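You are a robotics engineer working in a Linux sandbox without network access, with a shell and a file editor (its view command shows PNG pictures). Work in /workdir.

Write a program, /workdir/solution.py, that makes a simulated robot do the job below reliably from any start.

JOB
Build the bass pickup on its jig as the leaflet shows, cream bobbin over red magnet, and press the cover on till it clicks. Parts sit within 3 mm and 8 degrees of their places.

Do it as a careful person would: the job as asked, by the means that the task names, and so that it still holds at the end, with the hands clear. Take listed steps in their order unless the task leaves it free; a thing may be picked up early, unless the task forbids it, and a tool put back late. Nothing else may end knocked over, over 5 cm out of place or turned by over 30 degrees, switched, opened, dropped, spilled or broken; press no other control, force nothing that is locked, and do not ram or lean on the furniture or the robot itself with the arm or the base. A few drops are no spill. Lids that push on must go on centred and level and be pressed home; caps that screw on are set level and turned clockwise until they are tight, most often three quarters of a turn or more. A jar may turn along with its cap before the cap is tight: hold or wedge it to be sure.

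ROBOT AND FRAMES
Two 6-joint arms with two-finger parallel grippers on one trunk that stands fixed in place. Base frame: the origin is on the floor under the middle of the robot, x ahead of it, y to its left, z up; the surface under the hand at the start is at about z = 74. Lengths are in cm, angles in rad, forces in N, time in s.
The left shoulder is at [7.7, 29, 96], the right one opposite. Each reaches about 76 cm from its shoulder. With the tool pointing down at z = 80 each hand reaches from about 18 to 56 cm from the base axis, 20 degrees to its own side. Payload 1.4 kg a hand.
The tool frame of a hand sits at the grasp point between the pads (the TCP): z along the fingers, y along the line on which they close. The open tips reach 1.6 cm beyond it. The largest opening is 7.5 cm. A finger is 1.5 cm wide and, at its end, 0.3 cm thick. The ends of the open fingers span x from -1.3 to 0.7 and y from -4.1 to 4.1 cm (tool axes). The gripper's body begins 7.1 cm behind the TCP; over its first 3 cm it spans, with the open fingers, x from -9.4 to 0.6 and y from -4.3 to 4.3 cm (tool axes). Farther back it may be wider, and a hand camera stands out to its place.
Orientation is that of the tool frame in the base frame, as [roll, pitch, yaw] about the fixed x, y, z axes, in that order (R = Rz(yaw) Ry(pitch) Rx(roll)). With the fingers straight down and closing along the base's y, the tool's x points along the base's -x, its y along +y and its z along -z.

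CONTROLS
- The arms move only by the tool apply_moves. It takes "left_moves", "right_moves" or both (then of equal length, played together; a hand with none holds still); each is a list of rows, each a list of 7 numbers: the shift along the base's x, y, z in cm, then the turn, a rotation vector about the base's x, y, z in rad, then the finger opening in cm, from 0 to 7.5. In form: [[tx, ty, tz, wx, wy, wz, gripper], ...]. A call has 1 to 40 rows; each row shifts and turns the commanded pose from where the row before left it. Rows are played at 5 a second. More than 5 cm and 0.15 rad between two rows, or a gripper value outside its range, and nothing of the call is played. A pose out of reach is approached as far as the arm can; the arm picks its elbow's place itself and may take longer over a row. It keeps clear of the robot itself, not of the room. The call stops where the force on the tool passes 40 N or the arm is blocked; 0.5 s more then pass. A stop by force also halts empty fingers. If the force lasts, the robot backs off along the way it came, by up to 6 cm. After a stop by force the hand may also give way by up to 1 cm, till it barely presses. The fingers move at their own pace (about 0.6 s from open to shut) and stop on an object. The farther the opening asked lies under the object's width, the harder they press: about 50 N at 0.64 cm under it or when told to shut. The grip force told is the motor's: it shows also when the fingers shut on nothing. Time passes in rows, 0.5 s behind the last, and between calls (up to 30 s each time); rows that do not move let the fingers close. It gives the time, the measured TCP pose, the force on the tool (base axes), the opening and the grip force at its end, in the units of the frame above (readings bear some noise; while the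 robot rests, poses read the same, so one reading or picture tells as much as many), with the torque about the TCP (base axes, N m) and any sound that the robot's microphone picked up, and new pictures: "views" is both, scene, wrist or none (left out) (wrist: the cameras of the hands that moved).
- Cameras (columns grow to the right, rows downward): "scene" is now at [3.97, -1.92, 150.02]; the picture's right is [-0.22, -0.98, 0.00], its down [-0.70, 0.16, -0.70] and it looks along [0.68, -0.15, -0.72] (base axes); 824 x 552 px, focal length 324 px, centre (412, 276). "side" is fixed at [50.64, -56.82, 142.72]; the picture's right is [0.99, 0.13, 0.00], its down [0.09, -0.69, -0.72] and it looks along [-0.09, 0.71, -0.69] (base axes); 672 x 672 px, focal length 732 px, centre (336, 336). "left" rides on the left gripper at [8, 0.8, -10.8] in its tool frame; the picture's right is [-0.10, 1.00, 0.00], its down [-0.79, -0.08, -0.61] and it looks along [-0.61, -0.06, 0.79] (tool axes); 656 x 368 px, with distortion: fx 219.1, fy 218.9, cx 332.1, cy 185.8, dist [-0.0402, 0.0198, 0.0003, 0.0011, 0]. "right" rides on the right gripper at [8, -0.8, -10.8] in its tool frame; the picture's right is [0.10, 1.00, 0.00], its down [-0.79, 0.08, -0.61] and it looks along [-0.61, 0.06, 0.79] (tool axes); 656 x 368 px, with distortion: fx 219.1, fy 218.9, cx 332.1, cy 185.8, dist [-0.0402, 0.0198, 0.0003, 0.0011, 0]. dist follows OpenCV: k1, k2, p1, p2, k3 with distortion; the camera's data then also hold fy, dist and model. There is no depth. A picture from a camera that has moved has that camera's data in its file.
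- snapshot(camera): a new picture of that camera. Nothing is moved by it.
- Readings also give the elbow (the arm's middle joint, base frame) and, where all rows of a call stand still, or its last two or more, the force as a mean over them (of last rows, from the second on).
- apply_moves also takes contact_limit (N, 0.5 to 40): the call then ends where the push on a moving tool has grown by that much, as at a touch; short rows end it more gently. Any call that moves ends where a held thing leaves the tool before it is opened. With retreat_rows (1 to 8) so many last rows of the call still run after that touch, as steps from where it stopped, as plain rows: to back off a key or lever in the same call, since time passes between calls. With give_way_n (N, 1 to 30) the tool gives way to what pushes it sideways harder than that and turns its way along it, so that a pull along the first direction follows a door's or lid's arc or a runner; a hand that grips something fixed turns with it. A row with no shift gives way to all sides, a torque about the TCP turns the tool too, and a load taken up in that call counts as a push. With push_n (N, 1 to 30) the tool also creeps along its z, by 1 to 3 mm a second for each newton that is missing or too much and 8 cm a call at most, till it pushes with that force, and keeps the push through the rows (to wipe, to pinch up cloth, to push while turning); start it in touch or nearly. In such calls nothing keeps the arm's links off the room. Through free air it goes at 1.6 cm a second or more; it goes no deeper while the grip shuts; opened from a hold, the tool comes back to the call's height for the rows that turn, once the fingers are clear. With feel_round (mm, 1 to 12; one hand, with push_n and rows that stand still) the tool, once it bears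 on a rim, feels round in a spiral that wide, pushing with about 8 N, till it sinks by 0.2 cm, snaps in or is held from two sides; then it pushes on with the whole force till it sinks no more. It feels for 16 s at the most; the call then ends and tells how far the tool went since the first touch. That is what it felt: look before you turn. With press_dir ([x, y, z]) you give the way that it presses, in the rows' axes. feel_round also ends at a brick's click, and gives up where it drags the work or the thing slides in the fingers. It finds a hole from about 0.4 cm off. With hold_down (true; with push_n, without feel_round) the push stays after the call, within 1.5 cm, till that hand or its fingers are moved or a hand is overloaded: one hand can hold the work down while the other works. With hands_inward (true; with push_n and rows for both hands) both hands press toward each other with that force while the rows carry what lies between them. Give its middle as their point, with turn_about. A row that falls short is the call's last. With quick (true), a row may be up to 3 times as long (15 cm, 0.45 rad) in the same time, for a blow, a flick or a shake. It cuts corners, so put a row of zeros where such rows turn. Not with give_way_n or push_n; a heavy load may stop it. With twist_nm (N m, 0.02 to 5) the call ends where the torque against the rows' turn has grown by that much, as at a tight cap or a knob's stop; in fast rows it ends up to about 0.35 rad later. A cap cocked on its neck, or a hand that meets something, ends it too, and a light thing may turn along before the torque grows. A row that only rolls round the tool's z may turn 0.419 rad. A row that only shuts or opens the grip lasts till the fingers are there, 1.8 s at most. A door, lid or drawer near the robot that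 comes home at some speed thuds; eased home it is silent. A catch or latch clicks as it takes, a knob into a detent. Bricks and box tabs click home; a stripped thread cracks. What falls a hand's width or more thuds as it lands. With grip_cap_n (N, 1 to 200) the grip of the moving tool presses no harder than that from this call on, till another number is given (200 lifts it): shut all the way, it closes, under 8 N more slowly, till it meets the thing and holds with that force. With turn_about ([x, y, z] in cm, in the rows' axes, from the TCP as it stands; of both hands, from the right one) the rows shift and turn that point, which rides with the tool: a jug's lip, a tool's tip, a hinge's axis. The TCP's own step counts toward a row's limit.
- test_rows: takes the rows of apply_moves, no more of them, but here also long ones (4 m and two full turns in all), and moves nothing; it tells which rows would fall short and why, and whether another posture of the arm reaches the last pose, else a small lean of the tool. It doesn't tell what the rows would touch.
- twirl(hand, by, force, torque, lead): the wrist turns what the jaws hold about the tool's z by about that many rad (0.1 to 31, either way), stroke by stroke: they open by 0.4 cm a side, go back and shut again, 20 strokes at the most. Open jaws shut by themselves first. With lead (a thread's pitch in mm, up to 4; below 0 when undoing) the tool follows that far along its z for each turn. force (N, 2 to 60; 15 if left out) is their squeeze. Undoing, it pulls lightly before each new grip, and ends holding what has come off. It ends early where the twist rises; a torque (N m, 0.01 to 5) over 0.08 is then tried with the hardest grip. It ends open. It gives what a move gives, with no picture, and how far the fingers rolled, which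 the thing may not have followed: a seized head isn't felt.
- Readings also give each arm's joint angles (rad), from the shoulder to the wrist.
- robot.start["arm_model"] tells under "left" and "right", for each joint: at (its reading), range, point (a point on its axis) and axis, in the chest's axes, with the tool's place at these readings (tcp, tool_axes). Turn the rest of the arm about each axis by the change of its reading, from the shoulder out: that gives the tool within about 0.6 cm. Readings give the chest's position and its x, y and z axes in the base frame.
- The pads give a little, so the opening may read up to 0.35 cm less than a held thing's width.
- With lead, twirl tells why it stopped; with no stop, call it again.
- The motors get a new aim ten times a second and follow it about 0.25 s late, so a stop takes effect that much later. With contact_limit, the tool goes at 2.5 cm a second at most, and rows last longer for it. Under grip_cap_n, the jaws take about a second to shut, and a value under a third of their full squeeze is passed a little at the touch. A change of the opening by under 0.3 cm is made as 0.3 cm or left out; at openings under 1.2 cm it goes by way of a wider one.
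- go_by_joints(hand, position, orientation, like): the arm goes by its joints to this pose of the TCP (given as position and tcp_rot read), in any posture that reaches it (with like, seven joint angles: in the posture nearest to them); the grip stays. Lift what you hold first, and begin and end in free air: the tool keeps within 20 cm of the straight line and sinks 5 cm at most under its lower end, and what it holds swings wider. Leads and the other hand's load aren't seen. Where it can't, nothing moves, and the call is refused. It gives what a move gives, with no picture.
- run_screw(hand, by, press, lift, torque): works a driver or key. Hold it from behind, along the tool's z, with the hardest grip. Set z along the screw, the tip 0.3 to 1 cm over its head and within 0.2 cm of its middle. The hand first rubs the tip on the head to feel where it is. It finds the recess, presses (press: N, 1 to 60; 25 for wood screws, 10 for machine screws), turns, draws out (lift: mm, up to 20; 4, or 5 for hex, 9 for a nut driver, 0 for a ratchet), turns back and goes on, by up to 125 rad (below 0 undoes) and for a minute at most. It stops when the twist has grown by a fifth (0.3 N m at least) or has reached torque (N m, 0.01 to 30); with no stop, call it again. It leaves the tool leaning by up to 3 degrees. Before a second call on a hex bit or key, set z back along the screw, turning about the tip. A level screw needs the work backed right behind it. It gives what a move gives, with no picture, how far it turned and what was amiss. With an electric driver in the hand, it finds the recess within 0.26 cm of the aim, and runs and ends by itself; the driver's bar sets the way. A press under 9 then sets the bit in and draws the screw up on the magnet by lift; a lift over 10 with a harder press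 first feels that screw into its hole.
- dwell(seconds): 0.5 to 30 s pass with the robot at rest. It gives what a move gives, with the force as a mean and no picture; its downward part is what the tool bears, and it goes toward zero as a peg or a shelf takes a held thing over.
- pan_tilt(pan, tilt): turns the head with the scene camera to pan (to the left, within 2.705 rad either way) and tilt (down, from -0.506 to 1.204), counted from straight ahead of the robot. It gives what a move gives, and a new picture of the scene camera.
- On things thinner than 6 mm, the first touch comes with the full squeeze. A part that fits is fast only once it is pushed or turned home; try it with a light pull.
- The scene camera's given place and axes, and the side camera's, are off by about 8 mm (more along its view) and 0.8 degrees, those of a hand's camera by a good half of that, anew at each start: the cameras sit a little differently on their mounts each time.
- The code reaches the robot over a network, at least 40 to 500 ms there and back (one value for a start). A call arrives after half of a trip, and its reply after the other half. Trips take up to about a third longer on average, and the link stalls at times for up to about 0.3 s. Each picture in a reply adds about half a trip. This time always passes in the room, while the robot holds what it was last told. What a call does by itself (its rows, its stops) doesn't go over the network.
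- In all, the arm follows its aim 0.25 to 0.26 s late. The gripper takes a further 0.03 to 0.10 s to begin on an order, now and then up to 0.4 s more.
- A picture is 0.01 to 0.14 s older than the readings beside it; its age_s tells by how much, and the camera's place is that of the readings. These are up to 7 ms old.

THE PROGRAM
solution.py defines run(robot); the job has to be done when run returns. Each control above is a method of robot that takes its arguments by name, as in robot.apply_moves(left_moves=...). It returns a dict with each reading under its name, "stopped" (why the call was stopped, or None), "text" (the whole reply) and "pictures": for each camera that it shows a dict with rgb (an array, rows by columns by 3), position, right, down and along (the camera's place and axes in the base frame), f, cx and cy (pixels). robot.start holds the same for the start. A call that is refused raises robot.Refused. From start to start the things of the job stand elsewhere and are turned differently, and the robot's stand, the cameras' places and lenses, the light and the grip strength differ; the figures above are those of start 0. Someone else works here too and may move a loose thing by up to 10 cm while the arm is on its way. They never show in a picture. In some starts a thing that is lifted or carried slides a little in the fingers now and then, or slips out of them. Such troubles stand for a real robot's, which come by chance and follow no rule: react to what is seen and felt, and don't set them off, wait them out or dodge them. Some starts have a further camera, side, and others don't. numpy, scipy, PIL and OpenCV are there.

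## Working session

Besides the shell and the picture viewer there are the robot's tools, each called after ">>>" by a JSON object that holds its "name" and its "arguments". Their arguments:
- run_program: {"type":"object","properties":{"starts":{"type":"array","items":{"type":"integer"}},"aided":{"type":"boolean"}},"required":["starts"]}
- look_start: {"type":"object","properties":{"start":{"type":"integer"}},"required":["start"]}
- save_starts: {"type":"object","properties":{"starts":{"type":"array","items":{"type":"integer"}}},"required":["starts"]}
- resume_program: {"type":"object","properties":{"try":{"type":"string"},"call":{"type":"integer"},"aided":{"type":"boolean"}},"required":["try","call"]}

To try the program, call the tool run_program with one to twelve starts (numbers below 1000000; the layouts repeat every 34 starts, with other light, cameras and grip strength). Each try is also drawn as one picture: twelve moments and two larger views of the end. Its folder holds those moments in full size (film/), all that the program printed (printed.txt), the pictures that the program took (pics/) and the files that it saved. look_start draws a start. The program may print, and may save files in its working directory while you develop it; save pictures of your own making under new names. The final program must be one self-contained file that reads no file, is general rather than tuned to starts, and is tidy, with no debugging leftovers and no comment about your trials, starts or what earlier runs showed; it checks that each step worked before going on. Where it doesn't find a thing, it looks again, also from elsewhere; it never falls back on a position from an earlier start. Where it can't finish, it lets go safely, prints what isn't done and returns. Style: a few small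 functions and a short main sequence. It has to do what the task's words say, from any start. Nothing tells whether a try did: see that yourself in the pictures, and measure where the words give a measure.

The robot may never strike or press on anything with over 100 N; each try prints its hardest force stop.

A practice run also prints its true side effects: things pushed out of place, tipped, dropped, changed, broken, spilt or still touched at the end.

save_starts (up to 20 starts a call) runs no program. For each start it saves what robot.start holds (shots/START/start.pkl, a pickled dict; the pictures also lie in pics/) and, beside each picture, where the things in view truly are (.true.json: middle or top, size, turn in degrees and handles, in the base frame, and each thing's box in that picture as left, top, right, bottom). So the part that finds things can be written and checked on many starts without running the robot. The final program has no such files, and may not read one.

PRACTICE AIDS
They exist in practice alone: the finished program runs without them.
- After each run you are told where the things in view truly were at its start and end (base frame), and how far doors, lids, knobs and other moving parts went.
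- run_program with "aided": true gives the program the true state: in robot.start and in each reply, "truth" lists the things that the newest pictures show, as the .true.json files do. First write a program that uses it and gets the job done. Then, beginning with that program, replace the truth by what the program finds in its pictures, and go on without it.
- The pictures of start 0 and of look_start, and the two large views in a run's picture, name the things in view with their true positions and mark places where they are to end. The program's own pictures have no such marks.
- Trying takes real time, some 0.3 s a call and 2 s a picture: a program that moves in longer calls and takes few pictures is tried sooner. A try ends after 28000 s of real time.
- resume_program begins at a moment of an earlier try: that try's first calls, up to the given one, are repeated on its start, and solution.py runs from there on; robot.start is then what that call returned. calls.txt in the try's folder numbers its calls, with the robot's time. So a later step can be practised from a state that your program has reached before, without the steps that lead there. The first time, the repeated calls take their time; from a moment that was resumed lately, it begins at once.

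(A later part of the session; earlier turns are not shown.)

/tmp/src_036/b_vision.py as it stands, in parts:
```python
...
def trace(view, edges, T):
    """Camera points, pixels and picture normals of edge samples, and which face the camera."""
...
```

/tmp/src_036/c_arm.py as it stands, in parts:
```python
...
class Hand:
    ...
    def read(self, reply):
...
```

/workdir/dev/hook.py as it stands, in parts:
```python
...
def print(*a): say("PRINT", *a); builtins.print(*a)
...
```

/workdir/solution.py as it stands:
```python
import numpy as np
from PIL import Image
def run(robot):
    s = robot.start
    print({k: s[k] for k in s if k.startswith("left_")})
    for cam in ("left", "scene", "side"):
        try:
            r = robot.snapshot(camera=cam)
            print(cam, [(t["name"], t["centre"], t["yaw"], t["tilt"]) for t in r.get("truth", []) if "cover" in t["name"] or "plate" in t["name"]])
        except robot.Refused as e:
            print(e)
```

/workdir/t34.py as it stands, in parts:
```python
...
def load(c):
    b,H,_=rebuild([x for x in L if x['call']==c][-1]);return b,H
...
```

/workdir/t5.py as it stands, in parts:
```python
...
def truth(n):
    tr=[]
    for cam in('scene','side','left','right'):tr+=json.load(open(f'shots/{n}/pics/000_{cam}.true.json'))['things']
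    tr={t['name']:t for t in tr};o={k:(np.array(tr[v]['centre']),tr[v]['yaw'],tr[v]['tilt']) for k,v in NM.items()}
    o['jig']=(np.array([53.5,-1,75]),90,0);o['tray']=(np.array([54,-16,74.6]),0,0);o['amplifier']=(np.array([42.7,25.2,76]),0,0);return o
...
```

View /workdir/m0.png

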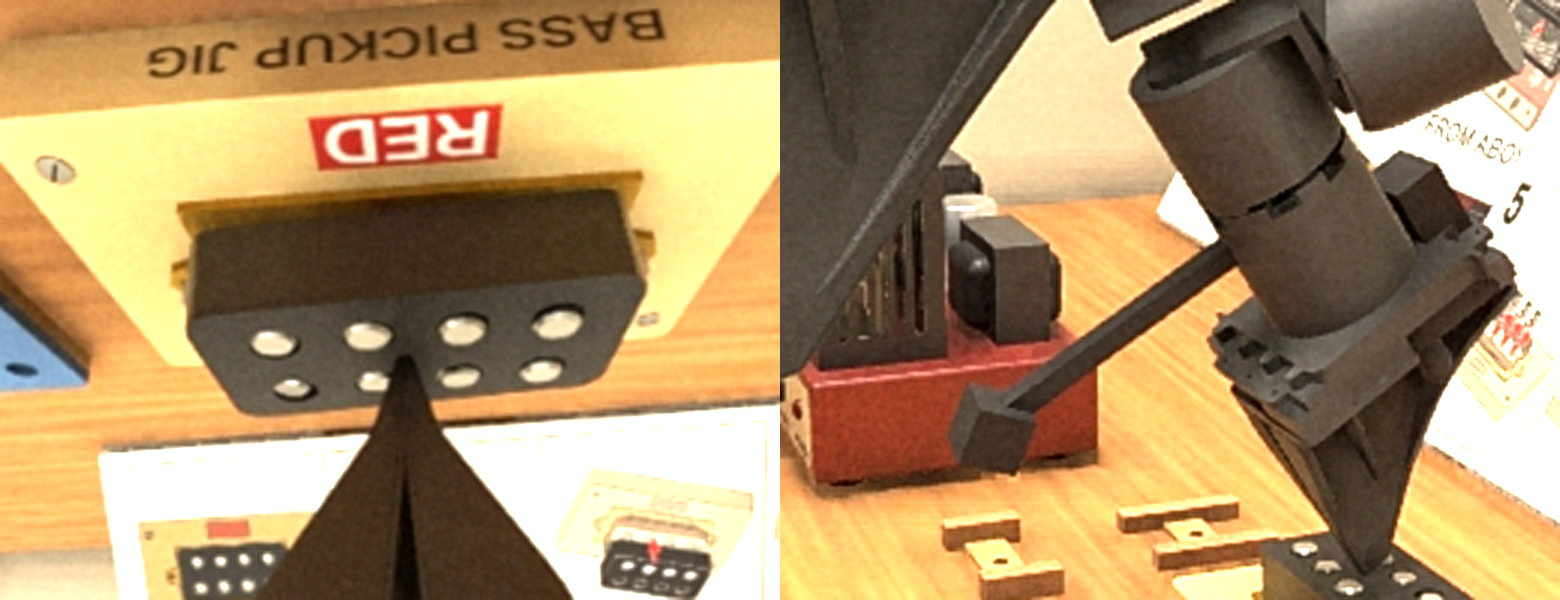

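```bash
cd /workdir && python3 - <<'E'
import pickle,glob
for d in sorted(glob.glob('runs/03[1357]_start*')):
    f=open(d+'/truth.pkl','rb');L=[]
    while True:
        try:L.append(pickle.load(f))
        except EOFError:break
    print(d[5:],[(c,*[(x['centre'],x['tilt']) for x in t if 'cover' in x['name']]) for c,t in L[-3:]], 'BLOCKED' if 'press MISHAP' in open(d+'/trace.txt').read() else '')
E
ls dev; grep -n "" dev/state.py | head -50
```

```text
031_start72 [(388, ([53.3, -0.9, 78.4], 0)), (393, ([53.5, -1.0, 77.4], 0)), (394, ([53.5, -1.0, 77.4], 0))] 
031_start80 [(388, ([53.3, -0.9, 78.3], 1)), (393, ([53.5, -1.0, 77.4], 0)), (394, ([53.5, -1.0, 77.4], 0))] 
031_start81 [(366, ([53.3, -0.9, 78.3], 0)), (371, ([53.5, -1.0, 77.4], 0)), (372, ([53.5, -1.0, 77.4], 0))] 
031_start82 [(383, ([53.3, -0.9, 77.9], 0)), (388, ([53.5, -1.0, 77.4], 0)), (389, ([53.5, -1.0, 77.4], 0))] 
031_start83 [(368, ([64.5, 5.4, 75.0], 0)), (370, ([64.5, 5.4, 75.0], 0)), (371, ([64.5, 5.4, 75.0], 0))] 
031_start84 [(399, ([53.3, -0.9, 78.3], 0)), (404, ([53.5, -1.0, 77.4], 0)), (405, ([53.5, -1.0, 77.4], 0))] 
031_start85 [(369, ([53.4, -0.9, 78.1], 1)), (374, ([53.5, -1.0, 77.4], 0)), (375, ([53.5, -1.0, 77.4], 0))] 
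031_start86 [(406, ([53.3, -0.9, 78.3], 0)), (411, ([53.5, -1.1, 77.4], 0)), (412, ([53.5, -1.1, 77.4], 0))] 
031_start87 [(402, ([53.3, -0.9, 77.8], 0)), (407, ([53.5, -1.0, 77.4], 0)), (408, ([53.5, -1.0, 77.4], 0))] 
031_start88 [(192, ([61.3, 19.2, 75.0], 0)), (194, ([61.3, 19.2, 75.0], 0)), (196, ([61.3, 19.2, 75.0], 0))] 
031_start89 [(382, ([53.5, -1.0, 77.6], 4)), (402, ([53.5, -1.0, 77.4], 0)), (403, ([53.5, -1.0, 77.4], 0))] BLOCKED
031_start90 [(389, ([53.3, -0.9, 77.9], 0)), (394, ([53.5, -1.0, 77.4], 0)), (395, ([53.5, -1.0, 77.4], 0))] 
033_start101 [(359, ([53.4, -0.9, 78.2], 0)), (364, ([53.5, -1.0, 77.4], 0)), (365, ([53.5, -1.0, 77.4], 0))] 
033_start102 [(406, ([53.3, -0.9, 78.1], 0)), (411, ([53.5, -1.0, 77.4], 0)), (412, ([53.5, -1.0, 77.4], 0))] 
033_start103 [(380, ([53.3, -0.9, 78.2], 0)), (385, ([53.5, -1.0, 77.4], 0)), (386, ([53.5, -1.0, 77.4], 0))] 
033_start104 [(369, ([53.3, -0.9, 78.1], 0)), (374, ([53.5, -1.0, 77.4], 0)), (375, ([53.5, -1.0, 77.4], 0))] 
033_start105 [(386, ([53.3, -0.9, 78.1], 0)), (391, ([53.5, -1.0, 77.4], 0)), (392, ([53.5, -1.0, 77.4], 0))] 
033_start106 [(437, ([53.3, -0.9, 78.2], 0)), (442, ([53.5, -1.0, 77.4], 0)), (443, ([53.5, -1.0, 77.4], 0))] 
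033_start107 [(408, ([53.3, -0.9, 78.5], 0)), (413, ([53.5, -1.1, 77.4], 0)), (414, ([53.5, -1.1, 77.4], 0))] 
033_start108 [(384, ([53.4, -0.9, 78.1], 1)), (389, ([53.5, -1.0, 77.4], 0)), (390, ([53.5, -1.0, 77.4], 0))] 
033_start109 [(389, ([53.5, -1.0, 77.6], 3)), (407, ([53.5, -1.0, 77.4], 0)), (408, ([53.5, -1.0, 77.4], 0))] BLOCKED
033_start110 [(381, ([53.4, -0.9, 78.2], 0)), (386, ([53.5, -1.1, 77.4], 0)), (387, ([53.5, -1.1, 77.4], 0))] 
033_start111 [(384, ([53.3, -0.9, 78.4], 0)), (389, ([53.5, -1.0, 77.4], 0)), (390, ([53.5, -1.0, 77.4], 0))] 
033_start96 [(382, ([53.3, -0.9, 78.3], 0)), (387, ([53.5, -1.0, 77.4], 0)), (388, ([53.5, -1.0, 77.4], 0))] 
035_start114 [(458, ([53.3, -0.9, 78.2], 0)), (463, ([53.5, -1.0, 77.4], 0)), (464, ([53.5, -1.0, 77.4], 0))] 
035_start115 [(476, ([53.3, -0.9, 78.1], 1)), (481, ([53.4, -1.0, 77.4], 0)), (482, ([53.4, -1.0, 77.4], 0))] 
035_start123 [(481, ([53.3, -0.9, 78.2], 1)), (486, ([53.5, -1.0, 77.4], 0)), (487, ([53.5, -1.0, 77.4], 0))] 
035_start124 [(467, ([53.3, -0.8, 77.9], 1)), (472, ([53.5, -1.0, 77.4], 0)), (473, ([53.5, -1.0, 77.4], 0))] 
037_start206 [(397, ([53.3, -0.9, 78.2], 1)), (402, ([53.4, -1.0, 77.4], 0)), (403, ([53.4, -1.0, 77.4], 0))] 
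037_start209 [(411, ([53.3, -0.9, 78.2], 0)), (416, ([53.5, -1.0, 77.4], 0)), (417, ([53.5, -1.0, 77.4], 0))] 
cfg.py
drop.py
e1.py
e2.py
e3.py
e4.py
e5.py
ed.py
failins.py
hook.py
kin0.py
lib0.py
state.py
vis0.py
x1.py
x2.py
x3.py
x4.py
x5.py
x6.py
xc.py
1:STATE = {'model': {'left': {'at': [0.54035, 0.26826, 0.0, 1.58371, 1.31249, 1.56155, 0.53285], 'range': [[-2.58309, 3.01942], [-1.53589, 2.05949], [0.0, 0.0], [0.03491, 3.05433], [-1.53589, 1.53589], [0.03491, 3.10669], [-2.05949, 2.05949]], 'point': [[6.0, 30.0, -4.09], [7.71, 28.97, 0.0], [7.71, 28.97, 0.0], [13.71, 25.37, 25.46], [35.33, 12.4, 24.42], [38.57, 10.46, 16.93], [35.09, 12.5, 13.49]], 'axis': [[0.0, 0.0, -1.0], [0.5145, 0.8575, 0.0], [0.0, 0.0, 0.0], [0.5145, 0.8575, 0.0], [0.5145, 0.8575, 0.0], [0.8573, -0.5144, -0.023], [0.0244, -0.0039, 0.9997]], 'slides': [False, False, False, False, False, False, False], 'tcp': [30.38, 12.59, 0.51], 'tool_axes': [[-0.9997, 0.0075, 0.0244], [0.0076, 1.0, 0.0037], [-0.0244, 0.0039, -0.9997]]}, 'right': {'at': [0.29042, 0.24173, 0.0, 1.61181, 1.27863, 1.55823, 0.28676], 'range': [[-2.58309, 3.01942], [-1.53589, 2.05949], [0.0, 0.0], [0.03491, 3.05433], [-1.53589, 1.53589], [0.03491, 3.10669], [-2.05949, 2.05949]], 'point': [[6.0, -30.0, -4.09], [7.92, -29.42, 0.0], [7.92, -29.42, 0.0], [13.97, -27.61, 25.63], [38.12, -20.4, 24.56], [41.97, -19.25, 17.19], [38.2, -20.33, 13.63]], 'axis': [[0.0, 0.0, 1.0], [-0.2864, 0.9581, 0.0], [0.0, 0.0, 0.0], [-0.2864, 0.9581, 0.0], [-0.2864, 0.9581, 0.0], [-0.9581, -0.2864, -0.0094], [0.0054, 0.0147, -0.9999]], 'slides': [False, False, False, False, False, False, False], 'tcp': [33.88, -20.15, 0.51], 'tool_axes': [[-1.0, -0.0037, -0.0055], [-0.0037, 0.9999, 0.0147], [0.0054, 0.0147, -0.9999]]}}, 'chest': [-0.01, 0.0, 96.01], 'hands':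 {'right': {'eye': [[0.09737222701124353, -0.7847101712987854, -0.612167131155456, 7.692836153875712], [0.995247959728859, 0.0765359878858125, 0.06019751833660549, -0.8549738057282752], [-0.00038478879147290827, -0.6151196547165219, 0.7884336765505471, -10.683661539592558], [0.0, 0.0, 0.0, 1.0]], 'opening': 7.51, 'bias': [-0.002129840106415523, -0.014030413599058733, 0.0322233873113403, 0.014887719685608484, 0.007494402546721568, -0.047896109934225606, 1.6577930759554151, 0.1752415369817176, 0.027783374316958077], 'bias_cov': [[6.971597759032132e-06, 9.059146903707258e-07, 2.987957369208565e-07, -5.072793635529443e-07, 2.1204809747156468e-06, 6.906873343469394e-06, 0.00012888381856209782, -0.0002536787280145549, 3.095732384602522e-05], [9.059146903706831e-07, 2.2126308437464857e-05, -1.7683248397103952e-05, -3.096793810692687e-06, 7.137441163828058e-07, 1.6928048218503088e-06, -0.00031038054174010104, -0.00024003787130252033, 0.0004713629579790734], [2.98795736920955e-07, -1.7683248397103982e-05, 3.678149783129371e-05, -1.957735670912061e-05, -4.188820966488129e-07, -2.539829543710263e-07, 0.00038740790455452524, 0.00022907729099351778, 0.00018137325794761422], [-5.072793635530096e-07, -3.0967938106926704e-06, -1.957735670912061e-05, 2.339552367717091e-05, -3.8199611239481676e-07, -2.4324790602074965e-07, -3.9170931580692056e-05, -3.12713684866553e-06, -0.000594509339002774], [2.1204809747156413e-06, 7.137441163828143e-07, -4.1888209664885237e-07, -3.819961123947847e-07, 2.460438547049461e-06, 2.605527360061682e-06, 1.4247696317992221e-06, -4.3219457997808536e-05, -3.4469909939102136e-06], [6.9068733434693954e-06, 1.6928048218503482e-06, -2.53982954371113e-07, -2.4324790602069035e-07, 2.6055273600616856e-06, 8.006173337373808e-06, 0.00011761361163090958, -0.00023609555747982434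, 4.769485701333506e-05], [0.00012888381856209887, -0.00031038054174010066, 0.00038740790455452307, -3.91709315806904e-05, 1.424769631799594e-06, 0.00011761361163091054, 0.009543532381270162, -0.001161788837436869, -0.0029894301845877253], [-0.00025367872801455437, -0.00024003787130252204, 0.0002290772909935217, -3.1271368486682064e-06, -4.321945799780859e-05, -0.00023609555747982383, -0.0011617888374368182, 0.012859704331828332, -0.003829512357071833], [3.095732384602602e-05, 0.00047136295797907255, 0.0001813732579476154, -0.0005945093390027745, -3.446990993909701e-06, 4.769485701333574e-05, -0.0029894301845876828, -0.003829512357071861, 0.024342853604927116]], 'q': [0.6014113043558654, 0.6803661188717507, 1.3232373391474392, 0.9378329262918765, 1.8338618864499054, 1.1530320614746397], 'sag': [-0.003997443796315435, -0.009082854518125504, -0.011047966137396966, 0.01002085572455917, -0.006088820709130796, 0.0011658174779877102], 'things': [['jig', 'jig', [[6.123233995736766e-17, -1.0, 0.0, 54.0000000000006], [1.0, 6.123233995736766e-17, 0.0, -1.1999999999995765], [0.0, 0.0, 1.0, 75.0], [0.0, 0.0, 0.0, 1.0]], None, True], ['tray', 'tray', [[0.9999999973794811, -7.239497930023372e-05, 6.88044874992743e-08, 54.483413281160935], [7.2394979300503e-05, 0.9999999973794834, -3.91130808543328e-09, -16.19665899664378], [-6.880420415990087e-08, 3.91628917467167e-09, 0.9999999999999977, 74.5749999933182], [0.0, 0.0, 0.0, 1.0]], None, True], ['rest', 'rest', [[-0.014336687489356912, -0.9979598351214994, 0.06221436229764301, 55.41142098459772], [0.9998871316741962, -0.014588325121114215, -0.0035923087992820457, 14.004270386095733], [0.0044925832414378095, 0.06215583845810895, 0.9980563453239442, 74.03329359810131], [0.0, 0.0, 0.0, 1.0]], None, False], ['plate', 'plate', [[-0.0013033194694393407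, -0.9999991506788195, 0.0, 54.038820309304974], [0.9999991506788195, -0.0013033194694393407, 0.0, -1.2074952928448057], [0.0, 0.0, 0.9999999999999999, 76.125], [0.0, 0.0, 0.0, 1.0]], None, True], ['red', 'magnet', [[-0.005255422020374061, -0.9999861901743382, 0.0, 52.9259100227896], [0.9999861901743382, -0.005255422020374061, 0.0, -1.2714815566238844], [0.0, 0.0, 0.9999999999999999, 76.55], [0.0, 0.0, 0.0, 1.0]], None, True], ['blue', 'magnet', [[-0.0032513158657924033, -0.999994714458602, 0.0, 55.183770383866616], [0.999994714458602, -0.0032513158657924033, 0.0, -1.2591594028488855], [0.0, 0.0, 0.9999999999999999, 76.55], [0.0, 0.0, 0.0, 1.0]], None, True], ['cream', 'bobbin', [[-0.0008257227200188771, -0.9999996590909367, 0.0, 52.87930423801227], [0.9999996590909367, -0.0008257227200188771, 0.0, -1.2235742526812918], [0.0, 0.0, 0.9999999999999999, 77.45], [0.0, 0.0, 0.0, 1.0]], None, True], ['black', 'bobbin', [[-0.004718751530022964, -0.999988866630023, 0.0, 55.11763623247067], [0.999988866630023, -0.004718751530022964, 0.0, -1.2032458654427332], [0.0, 0.0, 0.9999999999999999, 77.45], [0.0, 0.0, 0.0, 1.0]], None, True], ['pole', 'pole', [[0.9043116695447686, -0.4268728198481994, 0.0, 55.12050877858092], [0.4268728198481994, 0.9043116695447686, 0.0, 1.7136956729021664], [0.0, 0.0, 1.0, 77.75], [0.0, 0.0, 0.0, 1.0]], None, True], ['pole', 'pole', [[0.90432128831987, -0.4268524422929901, 0.0, 55.08380272308452], [0.4268524422929901, 0.90432128831987, 0.0, -0.27056415008584633], [0.0, 0.0, 1.0, 77.75], [0.0, 0.0, 0.0, 1.0]], None, True], ['pole', 'pole', [[0.9043419434080999, -0.4268086800814399, 0.0, 55.08195832789076], [0.4268086800814399, 0.9043419434080999, 0.0, -2.231764573983025], [0.0, 0.0, 1.0, 77.75], [0.0, 0.0, 0.0, 1.0]], None, True], ['pole', 'pole', [[0.904349148469613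, -0.4267934133304847, 0.0, 55.09130001838705], [0.4267934133304847, 0.904349148469613, 0.0, -4.194230494805695], [0.0, 0.0, 1.0, 77.75], [0.0, 0.0, 0.0, 1.0]], None, True], ['pole', 'pole', [[0.9059744618403848, -0.42333234520058244, 0.0, 52.89085884728317], [0.42333234520058244, 0.9059744618403848, 0.0, 1.7014726728530485], [0.0, 0.0, 1.0, 77.75], [0.0, 0.0, 0.0, 1.0]], None, True], ['pole', 'pole', [[0.905961519660097, -0.4233600416845782, 0.0, 52.85962890575202], [0.4233600416845782, 0.905961519660097, 0.0, -0.2547175411228203], [0.0, 0.0, 1.0, 77.75], [0.0, 0.0, 0.0, 1.0]], None, True], ['pole', 'pole', [[0.9059545819179516, -0.4233748876608879, 0.0, 52.86484353488616], [0.4233748876608879, 0.9059545819179516, 0.0, -2.2343392438584746], [0.0, 0.0, 1.0, 77.75], [0.0, 0.0, 0.0, 1.0]], None, True], ['pole', 'pole', [[0.9059423082359748, -0.42337294194723046, 0.004887348465258746, 52.836395853701454], [0.4233492215516323, 0.9059516279942466, 0.005204262310948497, -4.153411686207836], [-0.0066310451439277026, -0.0026457062424273168, 0.9999745144146311, 77.84906321416256], [0.0, 0.0, 0.0, 1.0]], None, False], ['cover', 'cover', [[0.4539904997395468, -0.8910065241883678, 0.0, 66.40000000000077], [0.8910065241883678, 0.4539904997395468, 0.0, 9.000000000000568], [0.0, 0.0, 1.0, 75.05], [0.0, 0.0, 0.0, 1.0]], None, False]]}, 'left': {'eye': [[-0.10207862353346941, -0.7858117549183989, -0.6099834755545244, 8.551423539337641], [0.9947702434897591, -0.08278100722181586, -0.05982865125227302, 0.7358626237880601], [-0.0034809890601179443, -0.6129006368698002, 0.7901523220492082, -11.512554178997517], [0.0, 0.0, 0.0, 1.0]], 'opening': 7.51, 'bias': [-0.008734400199872818, 0.00015304297781658802, 0.012557868928135967, 0.020491050978489064, -0.05435631701223764, -0.018908437151415925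, 1.3283172700625105, 0.3818675001155353, -0.13218399699238212], 'bias_cov': [[5.252146919413613e-06, -8.353280434052611e-07, -2.4597782073327305e-07, 1.9860381211756647e-06, 3.5470911159215434e-06, 5.013646457501409e-06, 0.00014485479947934425, 0.00015558286171369294, -1.2547324997100179e-05], [-8.353280434052841e-07, 1.9946030343490976e-05, -1.7015389694323278e-05, -5.729617090461207e-07, -1.6332044254268592e-06, -3.62847303643967e-07, -0.00021810696972056096, 0.00014570355443678434, 0.00047753847811111223], [-2.459778207333722e-07, -1.7015389694323267e-05, 3.2465558972070706e-05, -1.672365875517218e-05, 1.8287939071587976e-07, -3.9395096182343715e-07, 0.00022670362506180844, -0.0001783859838486556, 3.5554603980113893e-05], [1.9860381211757774e-06, -5.72961709046141e-07, -1.6723658755172162e-05, 1.7937750750355215e-05, 1.574333545678221e-06, 2.046831710401164e-06, 3.04870645817617e-05, 6.896373534280933e-05, -0.00041192851685243936], [3.5470911159215244e-06, -1.6332044254268404e-06, 1.8287939071595838e-07, 1.5743335456781273e-06, 4.995625404738182e-06, 3.412324325229445e-06, 4.6377524892236026e-05, 4.586701904832875e-05, -3.2223576846101084e-05], [5.013646457501406e-06, -3.628473036439551e-07, -3.939509618233492e-07, 2.046831710401074e-06, 3.4123243252294574e-06, 5.9455844557889006e-06, 0.00014508293829412812, 0.00014911233671753975, 8.386182688607485e-06], [0.00014485479947934346, -0.00021810696972056042, 0.00022670362506181015, 3.0487064581759565e-05, 4.637752489223628e-05, 0.00014508293829412728, 0.008404059348061522, 0.0032535409257544797, -0.003441877013889619], [0.00015558286171369392, 0.0001457035544367847, -0.00017838598384865075, 6.896373534280467e-05, 4.586701904832985e-05, 0.0001491123367175407, 0.003253540925754542, 0.007530709025316924, 0.0025915864722994516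], [-1.2547324997103841e-05, 0.00047753847811111207, 3.5554603980114015e-05, -0.000411928516852439, -3.2223576846104e-05, 8.38618268860469e-06, -0.0034418770138896835, 0.002591586472299306, 0.02346888647685986]], 'q': [0.6044155247884488, 0.8278816782576239, 1.0306188062369463, 0.8692159857095811, 1.6252360574146083, 0.019942055113113474], 'sag': [-0.0003404987936892921, 0.0015312726989073168, -0.02307862420133917, 0.011482503642732355, -0.00033625521025868626, 0.005239595906199068], 'things': [['jig', 'jig', [[6.123233995736766e-17, -1.0, 0.0, 54.0000000000006], [1.0, 6.123233995736766e-17, 0.0, -1.1999999999995765], [0.0, 0.0, 1.0, 75.0], [0.0, 0.0, 0.0, 1.0]], None, True], ['tray', 'tray', [[0.9999999973794811, -7.239497930023372e-05, 6.88044874992743e-08, 54.483413281160935], [7.2394979300503e-05, 0.9999999973794834, -3.91130808543328e-09, -16.19665899664378], [-6.880420415990087e-08, 3.91628917467167e-09, 0.9999999999999977, 74.5749999933182], [0.0, 0.0, 0.0, 1.0]], None, True], ['rest', 'rest', [[-0.014336687489356912, -0.9979598351214994, 0.06221436229764301, 55.41142098459772], [0.9998871316741962, -0.014588325121114215, -0.0035923087992820457, 14.004270386095733], [0.0044925832414378095, 0.06215583845810895, 0.9980563453239442, 74.03329359810131], [0.0, 0.0, 0.0, 1.0]], None, False], ['plate', 'plate', [[-0.0013033194694393407, -0.9999991506788195, 0.0, 54.038820309304974], [0.9999991506788195, -0.0013033194694393407, 0.0, -1.2074952928448057], [0.0, 0.0, 0.9999999999999999, 76.125], [0.0, 0.0, 0.0, 1.0]], None, True], ['red', 'magnet', [[-0.005255422020374061, -0.9999861901743382, 0.0, 52.9259100227896], [0.9999861901743382, -0.005255422020374061, 0.0, -1.2714815566238844], [0.0, 0.0, 0.9999999999999999, 76.55], [0.0, 0.0, 0.0, 1.0]], None, True], ['blue', 'magnet',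 [[-0.0032513158657924033, -0.999994714458602, 0.0, 55.183770383866616], [0.999994714458602, -0.0032513158657924033, 0.0, -1.2591594028488855], [0.0, 0.0, 0.9999999999999999, 76.55], [0.0, 0.0, 0.0, 1.0]], None, True], ['cream', 'bobbin', [[-0.0008257227200188771, -0.9999996590909367, 0.0, 52.87930423801227], [0.9999996590909367, -0.0008257227200188771, 0.0, -1.2235742526812918], [0.0, 0.0, 0.9999999999999999, 77.45], [0.0, 0.0, 0.0, 1.0]], None, True], ['black', 'bobbin', [[-0.004718751530022964, -0.999988866630023, 0.0, 55.11763623247067], [0.999988866630023, -0.004718751530022964, 0.0, -1.2032458654427332], [0.0, 0.0, 0.9999999999999999, 77.45], [0.0, 0.0, 0.0, 1.0]], None, True], ['pole', 'pole', [[0.9043116695447686, -0.4268728198481994, 0.0, 55.12050877858092], [0.4268728198481994, 0.9043116695447686, 0.0, 1.7136956729021664], [0.0, 0.0, 1.0, 77.75], [0.0, 0.0, 0.0, 1.0]], None, True], ['pole', 'pole', [[0.90432128831987, -0.4268524422929901, 0.0, 55.08380272308452], [0.4268524422929901, 0.90432128831987, 0.0, -0.27056415008584633], [0.0, 0.0, 1.0, 77.75], [0.0, 0.0, 0.0, 1.0]], None, True], ['pole', 'pole', [[0.9043419434080999, -0.4268086800814399, 0.0, 55.08195832789076], [0.4268086800814399, 0.9043419434080999, 0.0, -2.231764573983025], [0.0, 0.0, 1.0, 77.75], [0.0, 0.0, 0.0, 1.0]], None, True], ['pole', 'pole', [[0.904349148469613, -0.4267934133304847, 0.0, 55.09130001838705], [0.4267934133304847, 0.904349148469613, 0.0, -4.194230494805695], [0.0, 0.0, 1.0, 77.75], [0.0, 0.0, 0.0, 1.0]], None, True], ['pole', 'pole', [[0.9059744618403848, -0.42333234520058244, 0.0, 52.89085884728317], [0.42333234520058244, 0.9059744618403848, 0.0, 1.7014726728530485], [0.0, 0.0, 1.0, 77.75], [0.0, 0.0, 0.0, 1.0]], None, True], ['pole', 'pole', [[0.905961519660097, -0.4233600416845782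, 0.0, 52.85962890575202], [0.4233600416845782, 0.905961519660097, 0.0, -0.2547175411228203], [0.0, 0.0, 1.0, 77.75], [0.0, 0.0, 0.0, 1.0]], None, True], ['pole', 'pole', [[0.9059545819179516, -0.4233748876608879, 0.0, 52.86484353488616], [0.4233748876608879, 0.9059545819179516, 0.0, -2.2343392438584746], [0.0, 0.0, 1.0, 77.75], [0.0, 0.0, 0.0, 1.0]], None, True], ['pole', 'pole', [[0.9059622263786082, -0.42335852935203216, 0.0, 52.836395853701454], [0.42335852935203216, 0.9059622263786082, 0.0, -4.153411686207836], [0.0, 0.0, 1.0, 77.75], [0.0, 0.0, 0.0, 1.0]], None, True], ['cover', 'cover', [[-0.012787685160587096, -0.9999180249760139, -0.000646866525113676, 54.19161094590768], [0.9999181159694674, -0.012787995579653969, 0.0004780430160170419, -1.3076791105323098], [-0.0004862759546931166, -0.0006407004934933403, 0.9999996765192344, 77.35145517008698], [0.0, 0.0, 0.0, 1.0]], None, False]]}}, 'things': [['jig', 'jig', [[6.123233995736766e-17, -1.0, 0.0, 54.0000000000006], [1.0, 6.123233995736766e-17, 0.0, -1.1999999999995765], [0.0, 0.0, 1.0, 75.0], [0.0, 0.0, 0.0, 1.0]], None, True], ['tray', 'tray', [[0.9999999973794811, -7.239497930023372e-05, 6.88044874992743e-08, 54.483413281160935], [7.2394979300503e-05, 0.9999999973794834, -3.91130808543328e-09, -16.19665899664378], [-6.880420415990087e-08, 3.91628917467167e-09, 0.9999999999999977, 74.5749999933182], [0.0, 0.0, 0.0, 1.0]], None, True], ['rest', 'rest', [[-0.014336687489356912, -0.9979598351214994, 0.06221436229764301, 55.41142098459772], [0.9998871316741962, -0.014588325121114215, -0.0035923087992820457, 14.004270386095733], [0.0044925832414378095, 0.06215583845810895, 0.9980563453239442, 74.03329359810131], [0.0, 0.0, 0.0, 1.0]], None, False], ['plate', 'plate', [[-0.0013033194694393407, -0.9999991506788195, 0.0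, 54.038820309304974], [0.9999991506788195, -0.0013033194694393407, 0.0, -1.2074952928448057], [0.0, 0.0, 0.9999999999999999, 76.125], [0.0, 0.0, 0.0, 1.0]], None, True], ['red', 'magnet', [[-0.005255422020374061, -0.9999861901743382, 0.0, 52.9259100227896], [0.9999861901743382, -0.005255422020374061, 0.0, -1.2714815566238844], [0.0, 0.0, 0.9999999999999999, 76.55], [0.0, 0.0, 0.0, 1.0]], None, True], ['blue', 'magnet', [[-0.0032513158657924033, -0.999994714458602, 0.0, 55.183770383866616], [0.999994714458602, -0.0032513158657924033, 0.0, -1.2591594028488855], [0.0, 0.0, 0.9999999999999999, 76.55], [0.0, 0.0, 0.0, 1.0]], None, True], ['cream', 'bobbin', [[-0.0008257227200188771, -0.9999996590909367, 0.0, 52.87930423801227], [0.9999996590909367, -0.0008257227200188771, 0.0, -1.2235742526812918], [0.0, 0.0, 0.9999999999999999, 77.45], [0.0, 0.0, 0.0, 1.0]], None, True], ['black', 'bobbin', [[-0.004718751530022964, -0.999988866630023, 0.0, 55.11763623247067], [0.999988866630023, -0.004718751530022964, 0.0, -1.2032458654427332], [0.0, 0.0, 0.9999999999999999, 77.45], [0.0, 0.0, 0.0, 1.0]], None, True], ['pole', 'pole', [[0.9043116695447686, -0.4268728198481994, 0.0, 55.12050877858092], [0.4268728198481994, 0.9043116695447686, 0.0, 1.7136956729021664], [0.0, 0.0, 1.0, 77.75], [0.0, 0.0, 0.0, 1.0]], None, True], ['pole', 'pole', [[0.90432128831987, -0.4268524422929901, 0.0, 55.08380272308452], [0.4268524422929901, 0.90432128831987, 0.0, -0.27056415008584633], [0.0, 0.0, 1.0, 77.75], [0.0, 0.0, 0.0, 1.0]], None, True], ['pole', 'pole', [[0.9043419434080999, -0.4268086800814399, 0.0, 55.08195832789076], [0.4268086800814399, 0.9043419434080999, 0.0, -2.231764573983025], [0.0, 0.0, 1.0, 77.75], [0.0, 0.0, 0.0, 1.0]], None, True], ['pole', 'pole', [[0.904349148469613, -0.4267934133304847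, 0.0, 55.09130001838705], [0.4267934133304847, 0.904349148469613, 0.0, -4.194230494805695], [0.0, 0.0, 1.0, 77.75], [0.0, 0.0, 0.0, 1.0]], None, True], ['pole', 'pole', [[0.9059744618403848, -0.42333234520058244, 0.0, 52.89085884728317], [0.42333234520058244, 0.9059744618403848, 0.0, 1.7014726728530485], [0.0, 0.0, 1.0, 77.75], [0.0, 0.0, 0.0, 1.0]], None, True], ['pole', 'pole', [[0.905961519660097, -0.4233600416845782, 0.0, 52.85962890575202], [0.4233600416845782, 0.905961519660097, 0.0, -0.2547175411228203], [0.0, 0.0, 1.0, 77.75], [0.0, 0.0, 0.0, 1.0]], None, True], ['pole', 'pole', [[0.9059545819179516, -0.4233748876608879, 0.0, 52.86484353488616], [0.4233748876608879, 0.9059545819179516, 0.0, -2.2343392438584746], [0.0, 0.0, 1.0, 77.75], [0.0, 0.0, 0.0, 1.0]], None, True], ['pole', 'pole', [[0.9059622263786082, -0.42335852935203216, 0.0, 52.836395853701454], [0.42335852935203216, 0.9059622263786082, 0.0, -4.153411686207836], [0.0, 0.0, 1.0, 77.75], [0.0, 0.0, 0.0, 1.0]], None, True], ['cover', 'cover', [[-0.012787685160587096, -0.9999180249760139, -0.000646866525113676, 54.19161094590768], [0.9999181159694674, -0.012787995579653969, 0.0004780430160170419, -1.3076791105323098], [-0.0004862759546931166, -0.0006407004934933403, 0.9999996765192344, 77.35145517008698], [0.0, 0.0, 0.0, 1.0]], None, False]]}
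2:def restore(robot):
3:    r = robot.pan_tilt(pan=0, tilt=1.0)
4:    class R: start = dict(r, arm_model=STATE["model"], pictures={s: r["pictures"]["scene"] for s in ("left", "right")}, **{"chest position": STATE["chest"]})
5:    b = Bench(R); b.robot = robot
6:    for h in b.hands:
7:        x = STATE["hands"][h.side]; h.robot = robot
8:        h.eye, h.bias, h.bias_cov, h.sag = (np.array(x[k]) for k in ("eye", "bias", "bias_cov", "sag"))
9:        h.read(r); h.command = h.q + h.sag; h.grip = min(h.opening, 7.5)
10:    for t, (n, k, p, hd, fx) in zip(b.things, STATE["things"]):
11:        t.pose, t.fixed, t.holder, t.match = np.array(p), fx, hd and b.hands[hd == "right"], 0.6
12:        if t.holder: t.holder.grip = 0
13:    b.obstacles = [(b.jig.pose @ inv(level(53.5, -1, 75, 90)) @ pose((52.4, 41, TABLE)), box) for box in BOXES["amplifier"]]
14:    return b
```

```bash
cd /workdir && cp /tmp/solution_036.py solution.py && md5sum solution.py && cat src/*.py | md5sum && wc -l src/*.py && ls runs | tail -20
```

```text
7ada8851d2a979d191095609fc559c3f  solution.py
7ada8851d2a979d191095609fc559c3f  -
  197 src/a_geom.py
  247 src/b_vision.py
  216 src/c_arm.py
  363 src/d_job.py
  398 src/e_work.py
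 1421 total
034_start123
035_start114
035_start115
035_start123
035_start124
036_start200
036_start201
036_start202
036_start203
036_start204
036_start205
036_start206
036_start207
036_start208
036_start209
036_start210
036_start211
037_start206
037_start209
038_start206
```

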